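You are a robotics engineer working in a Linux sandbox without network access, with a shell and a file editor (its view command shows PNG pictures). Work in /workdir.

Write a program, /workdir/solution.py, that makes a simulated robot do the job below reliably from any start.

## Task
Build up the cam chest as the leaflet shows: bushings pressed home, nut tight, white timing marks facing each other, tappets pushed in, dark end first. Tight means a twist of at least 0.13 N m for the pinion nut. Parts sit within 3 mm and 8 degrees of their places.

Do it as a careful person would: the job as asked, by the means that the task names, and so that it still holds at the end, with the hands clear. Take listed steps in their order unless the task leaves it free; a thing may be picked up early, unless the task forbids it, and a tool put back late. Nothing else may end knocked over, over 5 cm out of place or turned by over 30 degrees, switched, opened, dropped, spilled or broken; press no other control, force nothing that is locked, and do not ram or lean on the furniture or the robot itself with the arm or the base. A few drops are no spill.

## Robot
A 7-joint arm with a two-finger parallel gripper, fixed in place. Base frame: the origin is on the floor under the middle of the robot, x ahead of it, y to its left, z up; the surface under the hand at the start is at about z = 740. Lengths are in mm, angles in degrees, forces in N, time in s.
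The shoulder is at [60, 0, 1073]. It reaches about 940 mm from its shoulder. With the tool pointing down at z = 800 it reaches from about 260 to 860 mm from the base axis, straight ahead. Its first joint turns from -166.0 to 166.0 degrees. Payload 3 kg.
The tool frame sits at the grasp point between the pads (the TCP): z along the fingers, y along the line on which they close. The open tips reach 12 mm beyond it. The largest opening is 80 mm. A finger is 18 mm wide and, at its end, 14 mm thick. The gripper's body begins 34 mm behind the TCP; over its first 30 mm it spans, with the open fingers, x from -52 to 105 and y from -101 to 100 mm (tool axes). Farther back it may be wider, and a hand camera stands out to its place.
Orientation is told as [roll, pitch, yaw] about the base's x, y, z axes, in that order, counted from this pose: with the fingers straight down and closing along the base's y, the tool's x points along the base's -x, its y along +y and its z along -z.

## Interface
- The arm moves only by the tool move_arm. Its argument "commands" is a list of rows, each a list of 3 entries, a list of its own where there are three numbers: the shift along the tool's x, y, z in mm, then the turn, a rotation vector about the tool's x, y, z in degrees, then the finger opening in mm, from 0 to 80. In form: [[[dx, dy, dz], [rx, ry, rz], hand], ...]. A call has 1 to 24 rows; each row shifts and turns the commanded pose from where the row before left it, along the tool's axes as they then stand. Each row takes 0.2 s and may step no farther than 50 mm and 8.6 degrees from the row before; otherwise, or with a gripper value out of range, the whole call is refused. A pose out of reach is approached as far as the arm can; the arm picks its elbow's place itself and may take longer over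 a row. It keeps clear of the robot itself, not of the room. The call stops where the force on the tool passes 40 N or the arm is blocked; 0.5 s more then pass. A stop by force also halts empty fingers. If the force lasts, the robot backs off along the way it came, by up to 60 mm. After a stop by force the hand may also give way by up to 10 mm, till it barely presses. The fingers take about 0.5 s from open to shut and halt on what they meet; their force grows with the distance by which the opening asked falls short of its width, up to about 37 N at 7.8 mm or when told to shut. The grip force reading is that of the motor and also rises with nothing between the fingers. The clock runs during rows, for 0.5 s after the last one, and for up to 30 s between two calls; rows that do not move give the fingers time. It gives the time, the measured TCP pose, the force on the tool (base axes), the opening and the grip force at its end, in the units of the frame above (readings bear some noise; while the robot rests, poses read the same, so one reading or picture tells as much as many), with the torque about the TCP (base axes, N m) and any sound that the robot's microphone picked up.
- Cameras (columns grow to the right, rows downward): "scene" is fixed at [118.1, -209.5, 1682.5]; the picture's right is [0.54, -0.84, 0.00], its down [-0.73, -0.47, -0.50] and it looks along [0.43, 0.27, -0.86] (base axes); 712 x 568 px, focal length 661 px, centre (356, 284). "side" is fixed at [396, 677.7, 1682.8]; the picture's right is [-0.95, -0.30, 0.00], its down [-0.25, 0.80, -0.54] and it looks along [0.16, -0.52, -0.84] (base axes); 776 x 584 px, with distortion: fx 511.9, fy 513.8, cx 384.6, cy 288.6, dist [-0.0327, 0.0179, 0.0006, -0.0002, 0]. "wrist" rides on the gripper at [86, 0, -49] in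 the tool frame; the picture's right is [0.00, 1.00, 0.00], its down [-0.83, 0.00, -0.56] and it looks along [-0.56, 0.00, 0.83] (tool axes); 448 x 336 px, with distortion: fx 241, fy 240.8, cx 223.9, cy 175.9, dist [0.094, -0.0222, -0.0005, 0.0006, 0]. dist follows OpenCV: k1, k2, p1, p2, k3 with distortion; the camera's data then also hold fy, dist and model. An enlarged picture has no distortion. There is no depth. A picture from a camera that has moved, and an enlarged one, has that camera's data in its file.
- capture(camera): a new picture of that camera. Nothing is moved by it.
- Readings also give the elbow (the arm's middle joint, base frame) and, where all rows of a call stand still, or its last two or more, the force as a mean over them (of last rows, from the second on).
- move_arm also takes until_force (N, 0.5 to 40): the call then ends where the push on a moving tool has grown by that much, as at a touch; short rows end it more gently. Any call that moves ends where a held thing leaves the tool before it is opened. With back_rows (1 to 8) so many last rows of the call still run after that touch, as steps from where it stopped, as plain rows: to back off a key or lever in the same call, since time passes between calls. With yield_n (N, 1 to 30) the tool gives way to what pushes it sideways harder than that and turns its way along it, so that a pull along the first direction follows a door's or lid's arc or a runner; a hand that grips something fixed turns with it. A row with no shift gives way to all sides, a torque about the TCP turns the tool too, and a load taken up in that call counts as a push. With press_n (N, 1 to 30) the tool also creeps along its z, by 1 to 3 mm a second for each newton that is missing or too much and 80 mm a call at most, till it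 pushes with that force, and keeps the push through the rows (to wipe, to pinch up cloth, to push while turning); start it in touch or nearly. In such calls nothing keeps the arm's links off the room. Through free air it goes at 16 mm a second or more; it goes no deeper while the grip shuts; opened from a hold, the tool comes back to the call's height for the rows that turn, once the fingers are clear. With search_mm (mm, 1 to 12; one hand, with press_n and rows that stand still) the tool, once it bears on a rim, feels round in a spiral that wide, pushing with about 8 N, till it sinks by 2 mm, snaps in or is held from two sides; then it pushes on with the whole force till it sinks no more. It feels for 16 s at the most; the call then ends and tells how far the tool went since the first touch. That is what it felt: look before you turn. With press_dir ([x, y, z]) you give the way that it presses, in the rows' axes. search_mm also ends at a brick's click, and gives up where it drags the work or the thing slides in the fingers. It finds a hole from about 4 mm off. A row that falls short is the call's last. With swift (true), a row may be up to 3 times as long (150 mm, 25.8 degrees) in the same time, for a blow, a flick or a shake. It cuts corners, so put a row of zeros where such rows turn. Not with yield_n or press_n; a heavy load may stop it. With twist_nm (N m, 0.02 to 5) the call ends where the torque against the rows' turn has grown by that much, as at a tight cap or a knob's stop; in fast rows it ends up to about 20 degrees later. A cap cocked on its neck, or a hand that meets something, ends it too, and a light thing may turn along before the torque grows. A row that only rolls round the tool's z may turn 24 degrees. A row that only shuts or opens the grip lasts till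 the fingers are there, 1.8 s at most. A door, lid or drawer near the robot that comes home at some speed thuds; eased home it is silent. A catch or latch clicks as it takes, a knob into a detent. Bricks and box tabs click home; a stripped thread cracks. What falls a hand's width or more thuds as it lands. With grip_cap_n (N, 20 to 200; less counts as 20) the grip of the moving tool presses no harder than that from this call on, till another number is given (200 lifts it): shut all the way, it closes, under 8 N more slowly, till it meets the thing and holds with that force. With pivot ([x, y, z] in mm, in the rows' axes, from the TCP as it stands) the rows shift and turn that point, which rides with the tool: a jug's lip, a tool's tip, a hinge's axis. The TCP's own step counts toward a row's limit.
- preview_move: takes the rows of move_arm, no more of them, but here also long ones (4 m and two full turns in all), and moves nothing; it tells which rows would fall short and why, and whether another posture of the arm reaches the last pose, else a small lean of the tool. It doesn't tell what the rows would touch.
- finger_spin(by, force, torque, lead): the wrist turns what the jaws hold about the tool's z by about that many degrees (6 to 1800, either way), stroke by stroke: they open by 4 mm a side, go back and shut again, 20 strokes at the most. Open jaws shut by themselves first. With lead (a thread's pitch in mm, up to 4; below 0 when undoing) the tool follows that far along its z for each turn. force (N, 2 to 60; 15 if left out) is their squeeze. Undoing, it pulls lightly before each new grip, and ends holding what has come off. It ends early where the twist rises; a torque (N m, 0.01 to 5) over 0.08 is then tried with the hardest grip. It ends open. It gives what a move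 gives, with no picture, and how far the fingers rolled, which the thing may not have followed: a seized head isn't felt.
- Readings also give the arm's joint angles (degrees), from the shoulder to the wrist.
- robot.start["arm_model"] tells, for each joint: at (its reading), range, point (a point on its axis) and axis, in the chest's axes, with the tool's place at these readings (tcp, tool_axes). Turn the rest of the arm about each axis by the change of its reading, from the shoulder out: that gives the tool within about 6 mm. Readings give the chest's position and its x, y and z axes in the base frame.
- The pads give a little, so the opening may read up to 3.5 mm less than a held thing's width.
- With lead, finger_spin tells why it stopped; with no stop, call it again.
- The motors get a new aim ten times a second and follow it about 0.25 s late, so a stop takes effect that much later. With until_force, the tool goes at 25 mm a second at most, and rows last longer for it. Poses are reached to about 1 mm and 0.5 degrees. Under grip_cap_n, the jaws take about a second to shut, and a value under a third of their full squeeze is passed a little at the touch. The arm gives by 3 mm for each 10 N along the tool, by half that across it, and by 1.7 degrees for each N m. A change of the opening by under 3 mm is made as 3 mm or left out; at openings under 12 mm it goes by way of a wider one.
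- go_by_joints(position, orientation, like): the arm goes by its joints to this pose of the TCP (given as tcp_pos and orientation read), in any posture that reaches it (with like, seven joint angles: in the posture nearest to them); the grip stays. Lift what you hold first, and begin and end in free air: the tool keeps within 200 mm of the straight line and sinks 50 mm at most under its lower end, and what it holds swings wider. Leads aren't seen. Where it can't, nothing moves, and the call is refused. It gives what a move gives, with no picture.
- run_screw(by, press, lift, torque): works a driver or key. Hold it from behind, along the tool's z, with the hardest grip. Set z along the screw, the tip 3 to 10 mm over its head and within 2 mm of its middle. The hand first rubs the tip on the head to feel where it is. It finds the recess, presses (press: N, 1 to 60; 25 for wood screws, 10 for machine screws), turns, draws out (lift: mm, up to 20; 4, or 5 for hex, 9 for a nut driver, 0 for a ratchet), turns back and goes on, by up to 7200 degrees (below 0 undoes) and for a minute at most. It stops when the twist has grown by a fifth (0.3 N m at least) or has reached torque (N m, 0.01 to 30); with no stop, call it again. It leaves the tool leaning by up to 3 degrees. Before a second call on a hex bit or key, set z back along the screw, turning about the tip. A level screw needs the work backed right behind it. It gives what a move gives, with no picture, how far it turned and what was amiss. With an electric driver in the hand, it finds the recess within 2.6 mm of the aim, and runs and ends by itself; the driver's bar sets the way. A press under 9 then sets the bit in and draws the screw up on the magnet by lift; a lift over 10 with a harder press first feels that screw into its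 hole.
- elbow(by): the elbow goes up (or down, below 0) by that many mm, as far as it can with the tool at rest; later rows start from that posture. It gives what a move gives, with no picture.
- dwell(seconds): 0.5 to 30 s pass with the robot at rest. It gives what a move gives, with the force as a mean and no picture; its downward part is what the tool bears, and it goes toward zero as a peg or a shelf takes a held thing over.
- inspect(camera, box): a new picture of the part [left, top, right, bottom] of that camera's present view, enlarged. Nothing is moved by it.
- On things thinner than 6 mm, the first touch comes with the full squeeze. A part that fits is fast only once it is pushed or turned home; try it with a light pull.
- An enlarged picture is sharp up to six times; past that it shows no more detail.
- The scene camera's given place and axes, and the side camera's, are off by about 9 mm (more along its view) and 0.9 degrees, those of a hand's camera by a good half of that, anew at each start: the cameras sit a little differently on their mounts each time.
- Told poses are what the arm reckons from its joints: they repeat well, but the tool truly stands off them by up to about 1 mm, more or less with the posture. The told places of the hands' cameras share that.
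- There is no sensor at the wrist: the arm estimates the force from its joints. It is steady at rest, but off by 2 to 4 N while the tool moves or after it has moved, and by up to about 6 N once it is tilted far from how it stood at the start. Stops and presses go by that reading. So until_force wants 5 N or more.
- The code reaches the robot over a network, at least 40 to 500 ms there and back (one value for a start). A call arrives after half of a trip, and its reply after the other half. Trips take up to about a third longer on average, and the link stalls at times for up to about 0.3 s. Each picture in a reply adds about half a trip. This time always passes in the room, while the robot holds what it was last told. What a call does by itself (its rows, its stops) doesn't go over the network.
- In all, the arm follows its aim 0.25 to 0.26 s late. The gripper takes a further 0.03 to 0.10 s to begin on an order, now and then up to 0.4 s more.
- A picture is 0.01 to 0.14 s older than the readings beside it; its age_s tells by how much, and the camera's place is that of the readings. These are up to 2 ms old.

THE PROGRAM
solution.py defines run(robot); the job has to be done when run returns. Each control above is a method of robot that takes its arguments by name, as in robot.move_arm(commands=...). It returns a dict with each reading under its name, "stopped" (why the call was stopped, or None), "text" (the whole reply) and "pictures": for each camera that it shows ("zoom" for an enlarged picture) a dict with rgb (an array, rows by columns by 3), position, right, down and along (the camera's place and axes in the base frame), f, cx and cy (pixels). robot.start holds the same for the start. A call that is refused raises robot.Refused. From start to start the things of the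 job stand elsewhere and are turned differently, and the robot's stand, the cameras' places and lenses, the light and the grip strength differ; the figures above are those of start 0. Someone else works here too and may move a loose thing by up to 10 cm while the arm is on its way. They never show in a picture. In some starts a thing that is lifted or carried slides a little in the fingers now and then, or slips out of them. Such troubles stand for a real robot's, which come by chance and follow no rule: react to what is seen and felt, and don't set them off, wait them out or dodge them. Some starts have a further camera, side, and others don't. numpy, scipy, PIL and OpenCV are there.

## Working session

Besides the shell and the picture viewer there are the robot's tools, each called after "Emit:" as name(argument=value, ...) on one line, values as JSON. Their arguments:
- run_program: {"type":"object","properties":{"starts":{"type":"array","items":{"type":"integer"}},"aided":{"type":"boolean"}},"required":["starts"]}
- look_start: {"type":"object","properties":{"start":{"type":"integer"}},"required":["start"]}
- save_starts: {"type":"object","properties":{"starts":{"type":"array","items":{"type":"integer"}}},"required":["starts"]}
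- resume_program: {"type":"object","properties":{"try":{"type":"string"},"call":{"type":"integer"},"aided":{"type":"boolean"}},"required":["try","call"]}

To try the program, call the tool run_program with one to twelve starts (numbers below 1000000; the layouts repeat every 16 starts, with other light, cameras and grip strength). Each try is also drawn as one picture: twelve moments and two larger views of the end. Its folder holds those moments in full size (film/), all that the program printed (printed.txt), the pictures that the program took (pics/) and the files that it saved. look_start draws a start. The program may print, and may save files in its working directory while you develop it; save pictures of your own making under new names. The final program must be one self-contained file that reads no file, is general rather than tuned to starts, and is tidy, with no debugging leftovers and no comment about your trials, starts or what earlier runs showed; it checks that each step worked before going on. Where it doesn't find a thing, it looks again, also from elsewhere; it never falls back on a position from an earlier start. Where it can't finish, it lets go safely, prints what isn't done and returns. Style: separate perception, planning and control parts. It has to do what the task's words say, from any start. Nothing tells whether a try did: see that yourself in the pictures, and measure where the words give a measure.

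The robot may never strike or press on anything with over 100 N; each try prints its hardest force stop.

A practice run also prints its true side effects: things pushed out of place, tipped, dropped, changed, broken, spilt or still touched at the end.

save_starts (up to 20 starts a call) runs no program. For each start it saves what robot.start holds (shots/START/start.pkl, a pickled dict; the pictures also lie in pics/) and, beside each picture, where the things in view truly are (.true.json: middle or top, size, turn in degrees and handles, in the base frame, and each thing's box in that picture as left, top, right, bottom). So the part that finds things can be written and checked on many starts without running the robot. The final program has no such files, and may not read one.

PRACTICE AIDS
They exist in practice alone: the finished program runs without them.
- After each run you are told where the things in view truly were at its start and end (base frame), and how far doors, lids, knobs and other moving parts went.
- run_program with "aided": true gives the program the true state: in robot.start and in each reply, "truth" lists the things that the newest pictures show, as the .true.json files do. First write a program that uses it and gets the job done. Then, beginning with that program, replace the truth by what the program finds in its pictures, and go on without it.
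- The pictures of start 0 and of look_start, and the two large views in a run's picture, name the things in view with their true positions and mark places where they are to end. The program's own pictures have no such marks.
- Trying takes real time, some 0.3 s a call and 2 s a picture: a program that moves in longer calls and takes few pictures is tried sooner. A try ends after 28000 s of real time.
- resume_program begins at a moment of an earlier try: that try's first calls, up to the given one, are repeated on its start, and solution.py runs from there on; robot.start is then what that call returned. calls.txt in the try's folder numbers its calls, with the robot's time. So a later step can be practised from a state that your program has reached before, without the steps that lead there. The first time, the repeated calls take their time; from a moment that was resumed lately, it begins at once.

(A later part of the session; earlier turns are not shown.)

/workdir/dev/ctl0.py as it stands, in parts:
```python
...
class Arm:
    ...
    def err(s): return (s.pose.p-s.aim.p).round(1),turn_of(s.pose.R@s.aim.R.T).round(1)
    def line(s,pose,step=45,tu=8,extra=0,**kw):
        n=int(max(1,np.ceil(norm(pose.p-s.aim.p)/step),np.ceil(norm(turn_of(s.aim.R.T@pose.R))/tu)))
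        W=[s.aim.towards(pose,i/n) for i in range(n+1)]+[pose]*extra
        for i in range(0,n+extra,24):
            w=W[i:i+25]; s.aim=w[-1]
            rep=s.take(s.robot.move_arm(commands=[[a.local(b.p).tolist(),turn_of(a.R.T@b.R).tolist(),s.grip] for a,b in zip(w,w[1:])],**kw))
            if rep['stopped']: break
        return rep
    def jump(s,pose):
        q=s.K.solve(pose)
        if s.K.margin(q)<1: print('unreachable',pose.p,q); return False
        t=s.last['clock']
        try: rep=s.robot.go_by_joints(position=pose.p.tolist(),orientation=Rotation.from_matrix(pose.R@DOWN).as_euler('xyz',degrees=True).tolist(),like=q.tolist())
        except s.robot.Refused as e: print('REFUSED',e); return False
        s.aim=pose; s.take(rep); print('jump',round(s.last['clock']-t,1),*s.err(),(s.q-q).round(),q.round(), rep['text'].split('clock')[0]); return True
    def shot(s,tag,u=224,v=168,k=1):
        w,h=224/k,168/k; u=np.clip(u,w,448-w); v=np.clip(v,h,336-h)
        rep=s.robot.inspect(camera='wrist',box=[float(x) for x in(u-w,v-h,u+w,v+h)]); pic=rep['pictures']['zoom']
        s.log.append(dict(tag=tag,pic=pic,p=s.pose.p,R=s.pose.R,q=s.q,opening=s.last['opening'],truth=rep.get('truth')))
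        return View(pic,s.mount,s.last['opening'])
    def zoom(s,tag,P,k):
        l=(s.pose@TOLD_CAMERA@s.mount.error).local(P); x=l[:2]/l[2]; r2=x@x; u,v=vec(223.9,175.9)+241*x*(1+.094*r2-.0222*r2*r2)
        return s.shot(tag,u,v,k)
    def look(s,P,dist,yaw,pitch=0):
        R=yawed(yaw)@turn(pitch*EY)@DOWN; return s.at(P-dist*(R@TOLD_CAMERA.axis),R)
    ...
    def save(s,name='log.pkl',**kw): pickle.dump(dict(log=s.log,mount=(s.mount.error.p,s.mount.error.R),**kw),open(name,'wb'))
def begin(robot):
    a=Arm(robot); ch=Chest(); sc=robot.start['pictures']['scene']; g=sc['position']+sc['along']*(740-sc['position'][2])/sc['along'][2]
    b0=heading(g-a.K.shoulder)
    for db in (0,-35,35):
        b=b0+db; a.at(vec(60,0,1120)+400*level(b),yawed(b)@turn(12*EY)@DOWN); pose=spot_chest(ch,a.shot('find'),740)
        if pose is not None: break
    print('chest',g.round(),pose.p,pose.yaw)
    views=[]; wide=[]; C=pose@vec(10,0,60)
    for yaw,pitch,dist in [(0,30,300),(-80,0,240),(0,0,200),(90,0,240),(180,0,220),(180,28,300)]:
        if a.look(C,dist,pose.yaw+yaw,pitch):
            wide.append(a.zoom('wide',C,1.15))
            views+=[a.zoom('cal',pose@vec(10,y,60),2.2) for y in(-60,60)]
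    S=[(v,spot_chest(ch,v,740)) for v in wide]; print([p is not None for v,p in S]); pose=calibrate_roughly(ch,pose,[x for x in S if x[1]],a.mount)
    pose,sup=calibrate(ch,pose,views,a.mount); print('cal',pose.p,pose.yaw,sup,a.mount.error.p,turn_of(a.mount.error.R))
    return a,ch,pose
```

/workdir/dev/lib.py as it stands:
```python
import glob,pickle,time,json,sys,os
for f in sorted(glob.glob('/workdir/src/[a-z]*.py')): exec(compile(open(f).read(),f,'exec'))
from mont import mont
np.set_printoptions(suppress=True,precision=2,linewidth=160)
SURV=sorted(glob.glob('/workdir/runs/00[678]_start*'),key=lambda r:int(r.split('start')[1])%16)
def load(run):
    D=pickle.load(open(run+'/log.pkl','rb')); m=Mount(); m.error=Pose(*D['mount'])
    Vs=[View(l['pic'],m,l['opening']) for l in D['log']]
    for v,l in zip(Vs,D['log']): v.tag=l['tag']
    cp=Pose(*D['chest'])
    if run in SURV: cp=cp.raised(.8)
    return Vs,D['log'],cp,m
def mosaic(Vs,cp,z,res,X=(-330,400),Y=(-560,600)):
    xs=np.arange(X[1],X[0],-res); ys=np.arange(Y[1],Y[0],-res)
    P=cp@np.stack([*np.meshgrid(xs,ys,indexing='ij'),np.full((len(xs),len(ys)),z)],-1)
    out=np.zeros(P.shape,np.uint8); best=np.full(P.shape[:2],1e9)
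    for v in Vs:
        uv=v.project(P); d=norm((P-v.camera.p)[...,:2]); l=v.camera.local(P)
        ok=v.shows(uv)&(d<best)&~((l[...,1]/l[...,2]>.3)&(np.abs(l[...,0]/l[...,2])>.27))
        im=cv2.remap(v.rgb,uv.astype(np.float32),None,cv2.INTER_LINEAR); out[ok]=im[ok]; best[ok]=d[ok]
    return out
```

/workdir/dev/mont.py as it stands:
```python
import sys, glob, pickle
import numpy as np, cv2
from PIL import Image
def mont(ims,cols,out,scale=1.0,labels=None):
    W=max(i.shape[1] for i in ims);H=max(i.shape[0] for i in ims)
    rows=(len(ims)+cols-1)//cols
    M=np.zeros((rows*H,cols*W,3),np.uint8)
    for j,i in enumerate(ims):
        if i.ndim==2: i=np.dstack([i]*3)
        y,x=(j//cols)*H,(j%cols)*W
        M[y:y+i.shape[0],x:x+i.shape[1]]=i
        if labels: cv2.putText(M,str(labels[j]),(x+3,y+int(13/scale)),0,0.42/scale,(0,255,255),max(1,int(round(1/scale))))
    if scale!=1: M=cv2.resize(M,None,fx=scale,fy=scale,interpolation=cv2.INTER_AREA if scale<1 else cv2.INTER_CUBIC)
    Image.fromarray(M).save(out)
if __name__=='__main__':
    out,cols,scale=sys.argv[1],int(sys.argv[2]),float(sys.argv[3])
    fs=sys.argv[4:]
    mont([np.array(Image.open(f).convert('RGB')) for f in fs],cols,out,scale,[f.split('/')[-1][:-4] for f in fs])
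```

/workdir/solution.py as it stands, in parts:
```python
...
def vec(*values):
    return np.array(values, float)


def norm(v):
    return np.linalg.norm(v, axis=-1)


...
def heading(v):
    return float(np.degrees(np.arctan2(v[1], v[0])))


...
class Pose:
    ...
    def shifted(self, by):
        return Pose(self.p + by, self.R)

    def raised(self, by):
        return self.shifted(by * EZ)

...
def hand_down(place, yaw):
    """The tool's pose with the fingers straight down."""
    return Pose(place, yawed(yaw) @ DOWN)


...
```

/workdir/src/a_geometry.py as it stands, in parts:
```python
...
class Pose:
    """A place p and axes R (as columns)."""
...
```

View /workdir/pics/t.png

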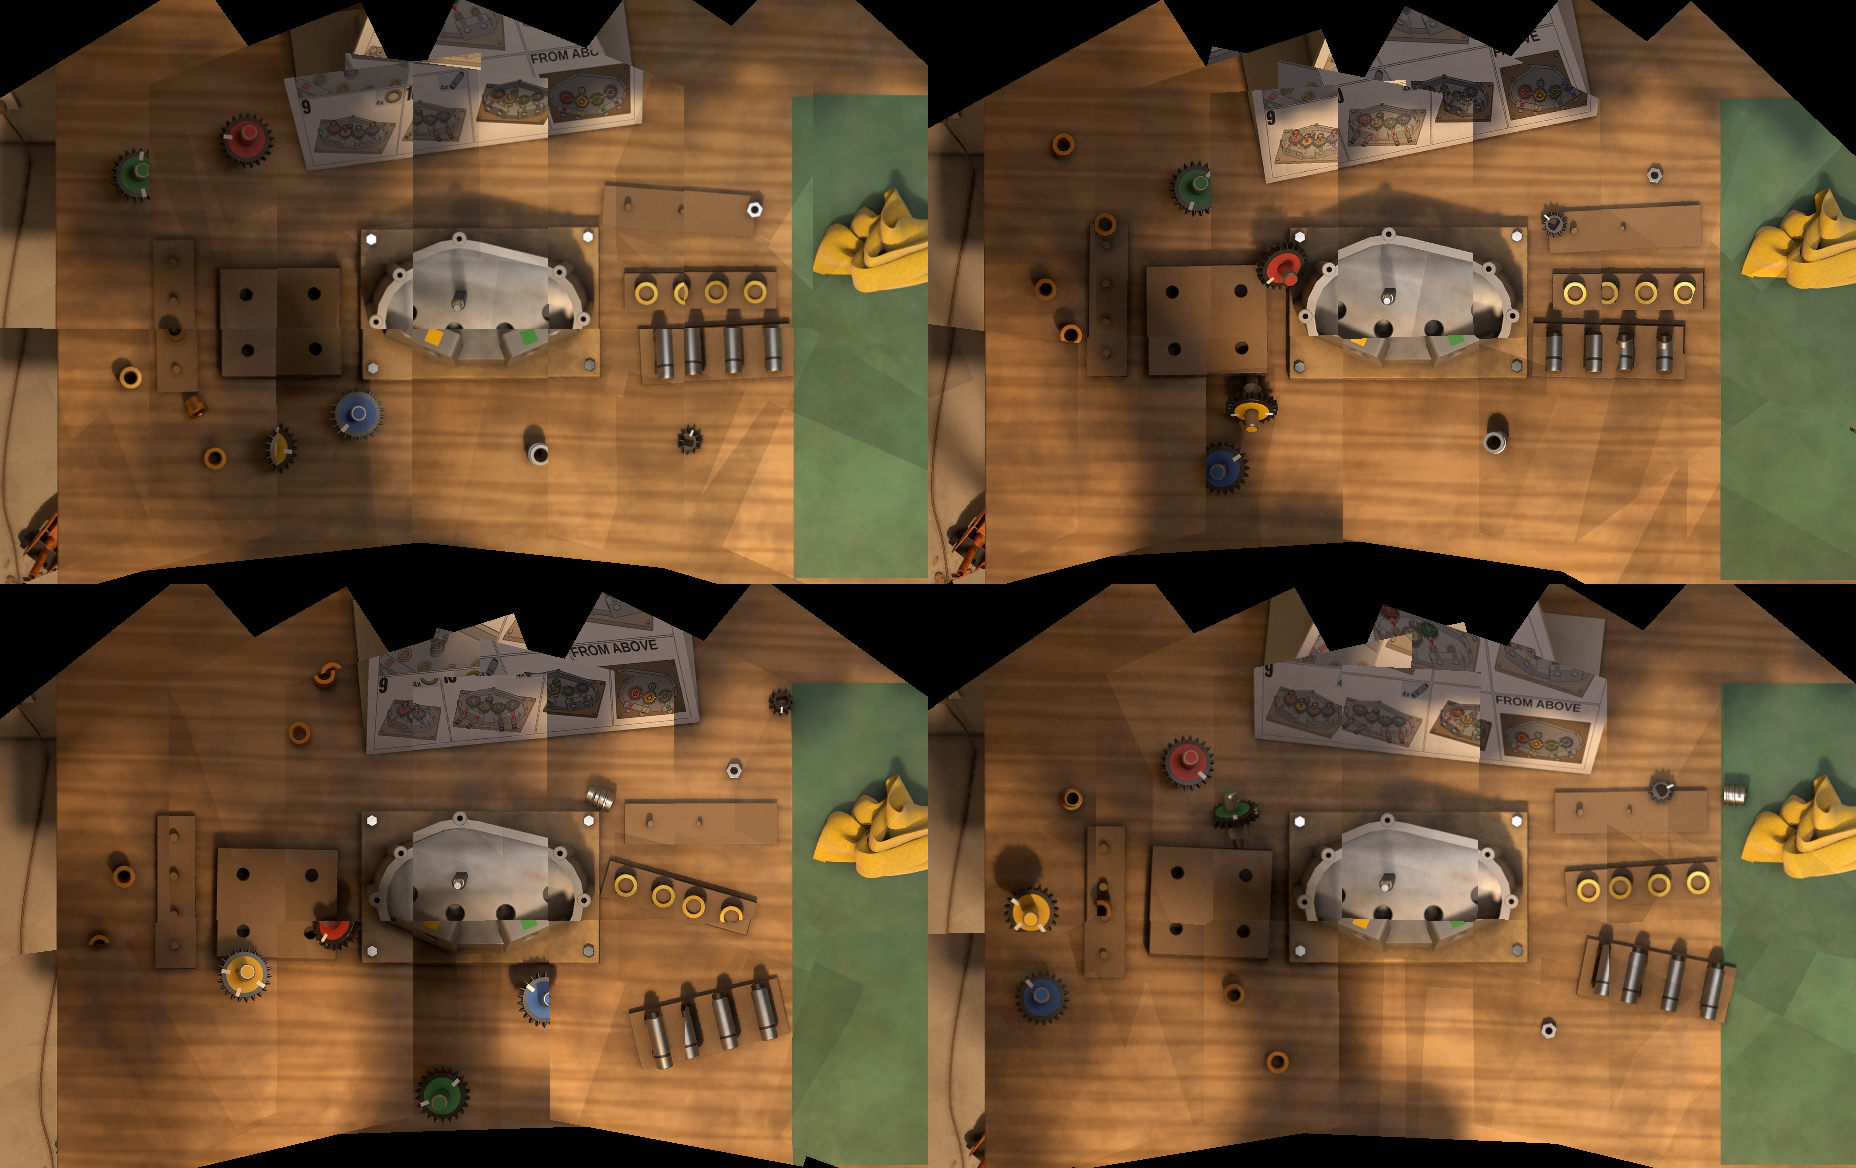

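```bash
cd /workdir
cd dev; python3 - <<'E'
from lib import *
Vs,L,cp,m=load(SURV[12]); print(cp.p,cp.yaw)
im=mosaic([v for v in Vs if v.tag=='survey'],Pose([0,0,740]),15,1,X=(300,800),Y=(-500,500)); im[::100,::4]=im[::4,::100]=(0,255,0)
mont([im],1,'../pics/t.png')
E
```

```text
[579.56 -80.22 740.42] 0.1576830516827956
```

View /workdir/pics/t.png

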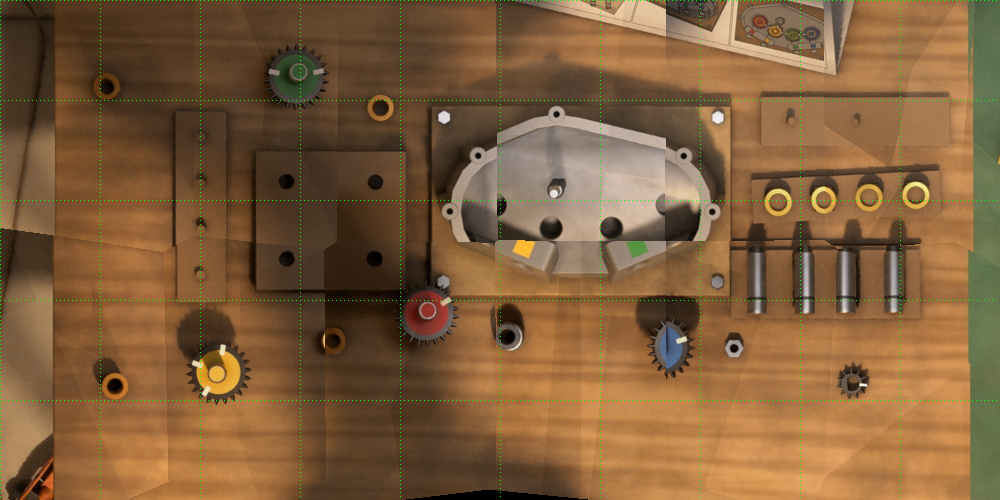

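```bash
cd /workdir; sed -i "s/(180,0,220),(180,28,300)/(170,0,220),(160,28,300)/" dev/ctl0.py; cat >> dev/ctl0.py <<'E'
def st(a,tag=''): l=a.last; print(tag,'t',l['clock'],'p',a.pose.p,'err',*a.err(),'F',l['contact_force'],'M',l['moment'],'op',l['opening'],l['finger_force'],l['text'].split('clock')[0],{k:v for k,v in l.items() if 'sound' in k or 'heard' in k})
def settle(a,pose):
    for i in range(5):
        e=pose.p-a.pose.p
        if norm(e)<.3: break
        a.line(a.aim.shifted(e),extra=1); print('   settle',(a.pose.p-pose.p).round(2),*a.err())
E
cat > dev/x_1.py <<'E'
def run(robot):
    import sys; sys.stdout=open('out.txt','w',buffering=1)
    a,ch,cp=begin(robot)
    for tag,P,k in [('green',[718,208,785],3),('yellow',[431,280,785],3),('bush',[460,167,750],6),('red',[484,76,785],3),('worm',[464,-10,755],5),('shaft',cp@vec(41,20,70),3.5),('blue',[454,-170,785],3),('nut',[452,-234,746],6),('pinion',[418,-351,745],5),('tappet',[518,-302,768],3),('shim',[602,-323,757],5)]:
        for yaw,pitch,dist in [(-90,-25,220),(-90,0,190),(0,30,190),(0,0,190),(90,0,190),(90,-25,220),(150,10,190)]:
            if a.look(vec(*P),dist,yaw+heading(P)*.5,pitch): a.zoom(tag,P,k)
        a.line(a.aim.raised(60))
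    for name,P,yaw in (('green',[460,167],0),('blue',[693,120],0)):
        a.grip=45; a.jump(hand_down([*P,860],0)); a.line(hand_down([*P,790],0)); settle(a,a.aim); a.zoom('pre',[*P,750],3)
        a.line(a.aim.raised(-24),step=5,until_force=8); st(a,'down'); a.zoom('pre',[*P,750],3)
        a.grip=0; a.line(a.aim); st(a,'shut'); a.zoom('held',a.pose@vec(0,0,15),3)
        a.line(a.aim.raised(100),step=20); st(a,'up'); a.zoom('held',a.pose@vec(0,0,15),3); a.shot('heldw')
        B=cp@ch.SEATS[name].p; T=hand_down(B+[0,0,38+26+5],60)
        a.jump(T.raised(60)); a.line(T,step=15); st(a,'over'); settle(a,T); a.zoom('over',a.pose@vec(0,0,15),3); a.shot('overw')
        a.line(a.aim.raised(-22),step=2,until_force=8); st(a,'touch')
        for i in range(14):
            a.line(a.aim.raised(-2),step=2); st(a,'push')
            if a.last['stopped']: break
        a.zoom('in',a.pose@vec(0,0,15),3)
        a.line(Pose(a.pose.p,a.aim.R)); st(a,'relax'); a.grip=34; a.line(a.aim); st(a,'open'); a.line(a.aim.raised(80),step=20); a.look(B+[0,0,40],190,90); a.zoom('done',B+[0,0,40],5)
    a.save(chest=(cp.p,cp.R))
E
cat src/[abc]_*.py dev/ctl0.py dev/x_1.py > solution.py
```

```text
(no output)
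```

Emit:
run_program(starts=[12], aided=true)

```text
start 12: the program ran to its end; ended at 357 s after 249 calls; force stops 2, the hardest at 59 N; side effects: none; picture: runs/009_start12/film.png
truly, at the start (base frame, mm): red cam gear middle [484.0, 76.0, 776.0], turned -37.0 degrees; yellow cam gear middle [431.0, 280.0, 776.0], turned -10.0 degrees; green cam gear middle [718.0, 208.0, 776.0], turned -101.0 degrees; blue cam gear middle [454.0, -170.0, 776.0], turned 86.0 degrees; oil pump worm middle [464.0, -10.0, 755.0], turned 19.0 degrees; pinion gear middle [418.0, -351.0, 745.0], turned 4.0 degrees; tappet middle [518.0, -256.0, 768.0], turned -90.0 degrees; brass shim middle [600.0, -277.0, 757.0], turned -87.0 degrees; tappet middle [518.0, -302.0, 768.0], turned -90.0 degrees; brass shim middle [602.0, -323.0, 757.0], turned -87.0 degrees; tappet middle [519.0, -348.0, 768.0], turned -90.0 degrees; brass shim middle [604.0, -368.0, 757.0], turned -87.0 degrees; tappet middle [519.0, -394.0, 768.0], turned -90.0 degrees; brass shim middle [607.0, -414.0, 757.0], turned -87.0 degrees; bronze bushing middle [460.0, 167.0, 750.0], turned -125.0 degrees; bronze bushing middle [693.0, 120.0, 750.0], turned 10.0 degrees
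truly, at the end (base frame, mm): red cam gear middle [484.0, 76.0, 776.0], turned -37.0 degrees; yellow cam gear middle [431.0, 280.0, 776.0], turned -10.0 degrees; green cam gear middle [718.0, 208.0, 776.0], turned -101.0 degrees; blue cam gear middle [454.0, -170.0, 776.0], turned 86.0 degrees; oil pump worm middle [464.0, -10.0, 755.0], turned 19.0 degrees; pinion gear middle [418.0, -351.0, 745.0], turned 4.0 degrees; tappet middle [518.0, -256.0, 768.0], turned -90.0 degrees; brass shim middle [600.0, -277.0, 757.0], turned -87.0 degrees; tappet middle [518.0, -302.0, 768.0], turned -90.0 degrees; brass shim middle [602.0, -323.0, 757.0], turned -87.0 degrees; tappet middle [519.0, -348.0, 768.0], turned -90.0 degrees; brass shim middle [604.0, -368.0, 757.0], turned -87.0 degrees; tappet middle [519.0, -394.0, 768.0], turned -90.0 degrees; brass shim middle [607.0, -414.0, 757.0], turned -87.0 degrees; bronze bushing middle [440.0, 245.0, 750.0], turned -122.0 degrees; bronze bushing middle [602.0, -160.0, 779.0], turned 61.0 degrees
```

```bash
cd /workdir; grep -v "^jump" runs/009_start12/out.txt | cut -c1-220; cd dev; python3 - <<'E'
from lib import *
Vs,L,cp,m=load('../runs/009_start12')
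T=lambda t:[v for v in Vs if v.tag==t]
S=[T('bush')[i] for i in(0,2)]+[T('pinion')[i] for i in(0,2)]+[T('shim')[i] for i in(0,2)]+[T('shaft')[2],T('pre')[0],T('held')[1],T('heldw')[0],T('overw')[0],T('done')[0]]
mont([v.rgb for v in S],4,'../pics/t.png',.9,[v.tag for v in S])
E
```

```text
chest [540. -38. 740.] [576.52101661 -82.02369721 728.14796382] 0.04337423844138019
[True, True, True, True, True, True]
cal [579.58450977 -80.22498241 740.34014458] 0.12019706861825934 0.6722648075379923 [ 1.14471932  4.93306863 -9.65533988] [-0.40963769  0.08821242 -0.00868407]
unreachable [705.28228309 297.60617415 889.76273262] [ 33.25957204  46.57576166  -4.23506823  75.53222219 -21.45495519
  69.17577351 121.6951897 ]
unreachable [753.75934998 213.07528967 889.30772557] None
unreachable [405.28796678 366.77498555 889.76273262] [  57.60368476   16.10330112   -5.18798112  125.13238776  -22.546349
   56.18537807 -218.56284635]
unreachable [444.32059536 256.13564405 854.76273262] [  46.1693195    14.20457678   -6.61755099  135.13504831  -27.73518534
   47.13060557 -218.44566153]
unreachable [476.95897407 166.22987711 889.76273262] [  34.41000039    6.92586973   -6.20945431  139.1557224   -29.95667587
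   48.63990044 -223.37405472]
unreachable [464.97509075  80.49892799 859.76273262] [  23.09650961    5.9493156    -5.72634174  146.82280393  -36.36593714
   41.44883209 -221.4587612 ]
unreachable [624.91266864  30.25961936 915.10285928] [ 14.16915037  18.27071537  -5.46827773 118.90055935 -29.32561333
  52.10568651 121.77425629]
unreachable [470.12669068 -80.9441938  889.76273262] [  0.45503875   0.24398109  -5.6065598  149.07491843 -40.3590836
  40.49733422 128.50402396]
unreachable [ 473.41225364 -146.06523916  850.76273262] [ -6.57863105   8.69618577  -8.32122874 145.87684804 -46.15662392
  33.92940077 129.59608117]
unreachable [ 448.96955152 -265.9594588   849.76273262] [-22.90853937  11.97134343  -7.98142678 141.81589208 -49.14162305
  30.94933057 123.1204913 ]
unreachable [ 541.60929078 -214.62947775  872.76273262] [-12.89004836  15.96941632  -6.62958922 130.9679565  -39.44326235
  38.15548353 118.38967901]
   settle [-0.2  0.   0.3] [0.1 0.2 0.5] [0.1 0.  0. ]
   settle [-0.2  0.  -1.1] [-0.1  0.2 -0.6] [0.1 0.  0. ]
   settle [-0.3  0.3  0.1] [-0.4  0.5 -0.5] [0.1 0.  0. ]
   settle [ 0.3 -0.8  0.1] [-0.1 -0.3 -0.4] [0.1 0.  0. ]
   settle [-0.6  0.  -0.1] [-0.7 -0.3 -0.5] [0.1 0.  0. ]
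down t 277.4 p [460.4 167.4 766.1] err [ 0.3  0.1 -0.3] [0.1 0.  0. ] F [0.8, 2.6, 0.7] M [-0.43, 0.1, -0.25] op 44.8 0.0  {}
shut t 279.0 p [460.2 167.3 766.2] err [ 0.1  0.  -0.2] [0.1 0.  0. ] F [0.6, 2.5, 0.8] M [-0.43, 0.08, -0.26] op 0.0 20.8  {}
up t 281.1 p [459.2 167.2 867.1] err [-0.9 -0.1  0.7] [0.1 0.  0. ] F [0.5, 2.5, 0.2] M [-0.23, 0.2, -0.42] op 0.0 21.2  {}
over t 286.4 p [ 579.8 -108.7  809.7] err [ 0.2 -0.4  0.4] [ 0.1 -0.1 -0.2] F [0.1, 0.6, -0.6] M [-0.24, -0.02, -0.39] op 0.0 21.1  {}
   settle [-0.24 -0.33 -0.64] [-0.1 -0.8 -0.3] [ 0.1  0.  -0.2]
   settle [0.16 1.37 0.36] [0.1 0.6 0.1] [ 0.1  0.  -0.2]
   settle [-0.24 -0.73  0.16] [-0.2 -0.1  0.2] [ 0.1  0.  -0.2]
   settle [ 0.76 -0.23 -0.64] [ 0.6 -0.3 -0.4] [ 0.1  0.  -0.2]
   settle [-1.04  0.17  0.36] [-0.5 -0.2 -0. ] [ 0.1  0.  -0.2]
STOP stopped in row 11: the force on the tool changed by as much as was asked; the commanded pose now lies on the row's line, as far along as the tool got
touch t 295.7 p [ 579.  -108.2  792.2] err [-0.1 -0.3  4.5] [ 0.1  0.  -0.2] F [-2.3, 3.4, 4.7] M [-0.66, 0.14, -0.34] op 0.0 20.7  {}
push t 296.7 p [ 579.1 -108.2  792.2] err [ 0.  -0.3  6.5] [ 0.1 -0.1 -0.2] F [-1.9, 3.4, 4.6] M [-0.6, 0.2, -0.34] op 0.0 21.3  {}
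push t 297.6 p [ 579.1 -108.2  792.2] err [ 0.  -0.3  8.5] [ 0.   0.  -0.2] F [-3.6, 3.8, 9.3] M [-0.62, 0.26, -0.34] op 0.0 20.6  {}
push t 298.5 p [ 579.1 -108.2  792.2] err [ 0.  -0.3 10.5] [ 0.   0.  -0.2] F [-5.5, 4.2, 14.0] M [-0.6, 0.31, -0.35] op 0.0 20.5  {}
push t 299.5 p [ 579.1 -108.2  792.2] err [ 0.  -0.3 12.5] [ 0.   0.  -0.2] F [-7.3, 4.6, 18.8] M [-0.6, 0.33, -0.34] op 0.0 20.9  {}
push t 300.4 p [ 579.1 -108.2  792.2] err [ 0.  -0.3 14.5] [ 0.   0.  -0.2] F [-9.0, 4.9, 23.3] M [-0.6, 0.38, -0.33] op 0.0 21.2  {}
push t 301.3 p [ 579.1 -108.2  792.2] err [ 0.  -0.3 16.5] [ 0.   0.  -0.2] F [-10.8, 5.3, 28.1] M [-0.57, 0.44, -0.33] op 0.0 20.7  {}
push t 302.2 p [ 579.1 -108.2  792.2] err [ 0.  -0.3 18.5] [ 0.   0.  -0.2] F [-12.5, 5.6, 32.9] M [-0.56, 0.47, -0.33] op 0.0 20.9  {}
STOP stopped in row 1: the force on the tool passed its limit at 59 N (the readings are from after the stop); the commanded pose is now the measured one
push t 303.5 p [ 580.5 -108.7  792.2] err [0. 0. 0.] [0. 0. 0.] F [-2.6, 1.8, 3.1] M [-0.43, 0.04, -0.3] op 0.0 0.1  {}
relax t 304.7 p [ 580.6 -108.7  792.2] err [0.1 0.  0. ] [0. 0. 0.] F [-1.4, 2.0, 2.5] M [-0.38, 0.1, -0.28] op 0.0 0.5  {}
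open t 305.9 p [ 580.7 -108.8  792.2] err [ 0.2 -0.1  0. ] [0. 0. 0.] F [1.2, 1.4, 2.9] M [-0.36, 0.06, -0.34] op 33.4 0.1  {}
   settle [ 0.2  0.2 -0.1] [ 0.5  0.4 -0.5] [ 0.1 -0.1  0. ]
   settle [-0.7 -0.4  1. ] [-0.2  0.   0.5] [ 0.1 -0.1  0. ]
   settle [ 0.2  0.4 -0.1] [0.  0.4 0.4] [ 0.1 -0.1  0. ]
   settle [ 0.2  0.3 -0.1] [0.2 0.7 0.3] [ 0.1 -0.1  0. ]
   settle [-0.1 -1.1 -0.1] [ 0.1 -0.4  0.2] [ 0.1 -0.1  0. ]
down t 322.0 p [692.5 118.9 765.3] err [-0.3 -0.4 -0.4] [ 0.1 -0.1  0. ] F [1.1, 0.3, -0.5] M [-0.22, 0.21, -0.28] op 45.2 0.0  {}
shut t 324.0 p [692.6 118.9 765.5] err [-0.2 -0.4 -0.2] [ 0.1 -0.1  0.1] F [1.3, -0.1, -0.9] M [-0.15, 0.22, -0.29] op 25.1 27.0  {}
up t 326.1 p [692.5 118.9 865.6] err [-0.3 -0.4 -0.1] [ 0.  -0.1  0.1] F [-0.7, 2.3, -2.6] M [-0.44, -0.06, -0.12] op 25.1 27.4  {}
over t 331.2 p [ 601.6 -160.4  809.3] err [ 0.4 -0.3 -0. ] [ 0.1 -0.1 -0.2] F [0.6, 1.7, -2.1] M [-0.18, 0.08, -0.2] op 25.1 27.3  {}
   settle [-0.32  0.66 -0.04] [ 0.1  0.3 -0.1] [ 0.1 -0.1 -0.2]
   settle [ 0.28 -0.34 -0.14] [ 0.3 -0.  -0.2] [ 0.1 -0.1 -0.2]
   settle [ 0.28 -0.34 -0.14] [ 0.6 -0.4 -0.4] [ 0.1 -0.1 -0.2]
   settle [-0.22  0.56 -0.34] [ 0.4  0.2 -0.7] [ 0.1 -0.1 -0.2]
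   settle [ 0.28 -0.24  0.76] [ 0.7 -0.   0.1] [ 0.1 -0.1 -0.2]
STOP stopped in row 11: the force on the tool changed by as much as was asked; the commanded pose now lies on the row's line, as far along as the tool got
touch t 340.4 p [ 601.2 -160.   794.7] err [0.4 0.3 6.7] [ 0.1 -0.1 -0.2] F [0.2, 1.5, -0.5] M [-0.11, 0.09, -0.34] op 24.3 27.6  {}
push t 341.4 p [ 601.1 -160.1  794.6] err [0.3 0.2 8.6] [ 0.1 -0.1 -0.2] F [-0.8, 1.9, 4.0] M [-0.11, 0.15, -0.29] op 24.3 27.2  {}
push t 342.3 p [ 601.3 -160.   794.5] err [ 0.5  0.3 10.5] [ 0.1 -0.1 -0.2] F [-2.6, 2.3, 8.1] M [-0.09, 0.17, -0.29] op 24.3 26.6  {}
push t 343.2 p [ 601.3 -160.   794.4] err [ 0.5  0.3 12.4] [ 0.1 -0.2 -0.1] F [-2.6, 3.4, 11.6] M [-0.06, 0.19, -0.28] op 24.3 27.1  {}
push t 344.1 p [ 601.5 -159.7  792.9] err [ 0.7  0.6 12.9] [ 0.1 -0.2 -0.1] F [-3.8, 4.6, 14.0] M [-0.13, 0.23, -0.22] op 24.3 27.2  {}
push t 345.0 p [ 601.5 -159.7  792.9] err [ 0.7  0.6 14.9] [ 0.1 -0.2 -0.1] F [-4.9, 4.6, 17.1] M [-0.11, 0.24, -0.22] op 24.3 27.3  {}
push t 346.0 p [ 601.2 -159.8  792.4] err [ 0.4  0.5 16.4] [ 0.2 -0.1 -0.1] F [-5.7, 5.2, 20.6] M [-0.16, 0.37, -0.22] op 24.3 27.2  {}
push t 346.9 p [ 601.2 -159.8  792.3] err [ 0.4  0.5 18.3] [ 0.1 -0.1 -0.1] F [-7.6, 5.8, 25.9] M [-0.18, 0.49, -0.22] op 24.3 27.0  {}
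push t 347.9 p [ 601.2 -159.8  792.3] err [ 0.4  0.5 20.3] [ 0.1 -0.1 -0.1] F [-9.3, 6.5, 30.5] M [-0.17, 0.53, -0.21] op 24.3 26.7  {}
push t 348.8 p [ 601.2 -159.8  792.3] err [ 0.4  0.5 22.3] [ 0.1 -0.1 -0.1] F [-11.1, 7.1, 35.1] M [-0.17, 0.57, -0.22] op 24.3 27.3  {}
STOP stopped in row 1: the force on the tool passed its limit at 44 N (the readings are from after the stop); the commanded pose is now the measured one
push t 349.9 p [ 601.2 -159.8  792.5] err [0. 0. 0.] [0. 0. 0.] F [-4.7, 5.9, 7.6] M [-0.41, 0.26, -0.26] op 24.3 26.4  {}
relax t 351.2 p [ 601.2 -159.8  792.5] err [0. 0. 0.] [ 0.1 -0.1 -0. ] F [-3.4, 5.5, 6.1] M [-0.41, 0.25, -0.25] op 24.3 27.0  {}
open t 353.2 p [ 601.2 -159.8  792.5] err [0. 0. 0.] [-0.1 -0.1 -0.1] F [0.4, 3.0, -0.1] M [-0.44, 0.19, -0.26] op 34.2 0.1  {}
```

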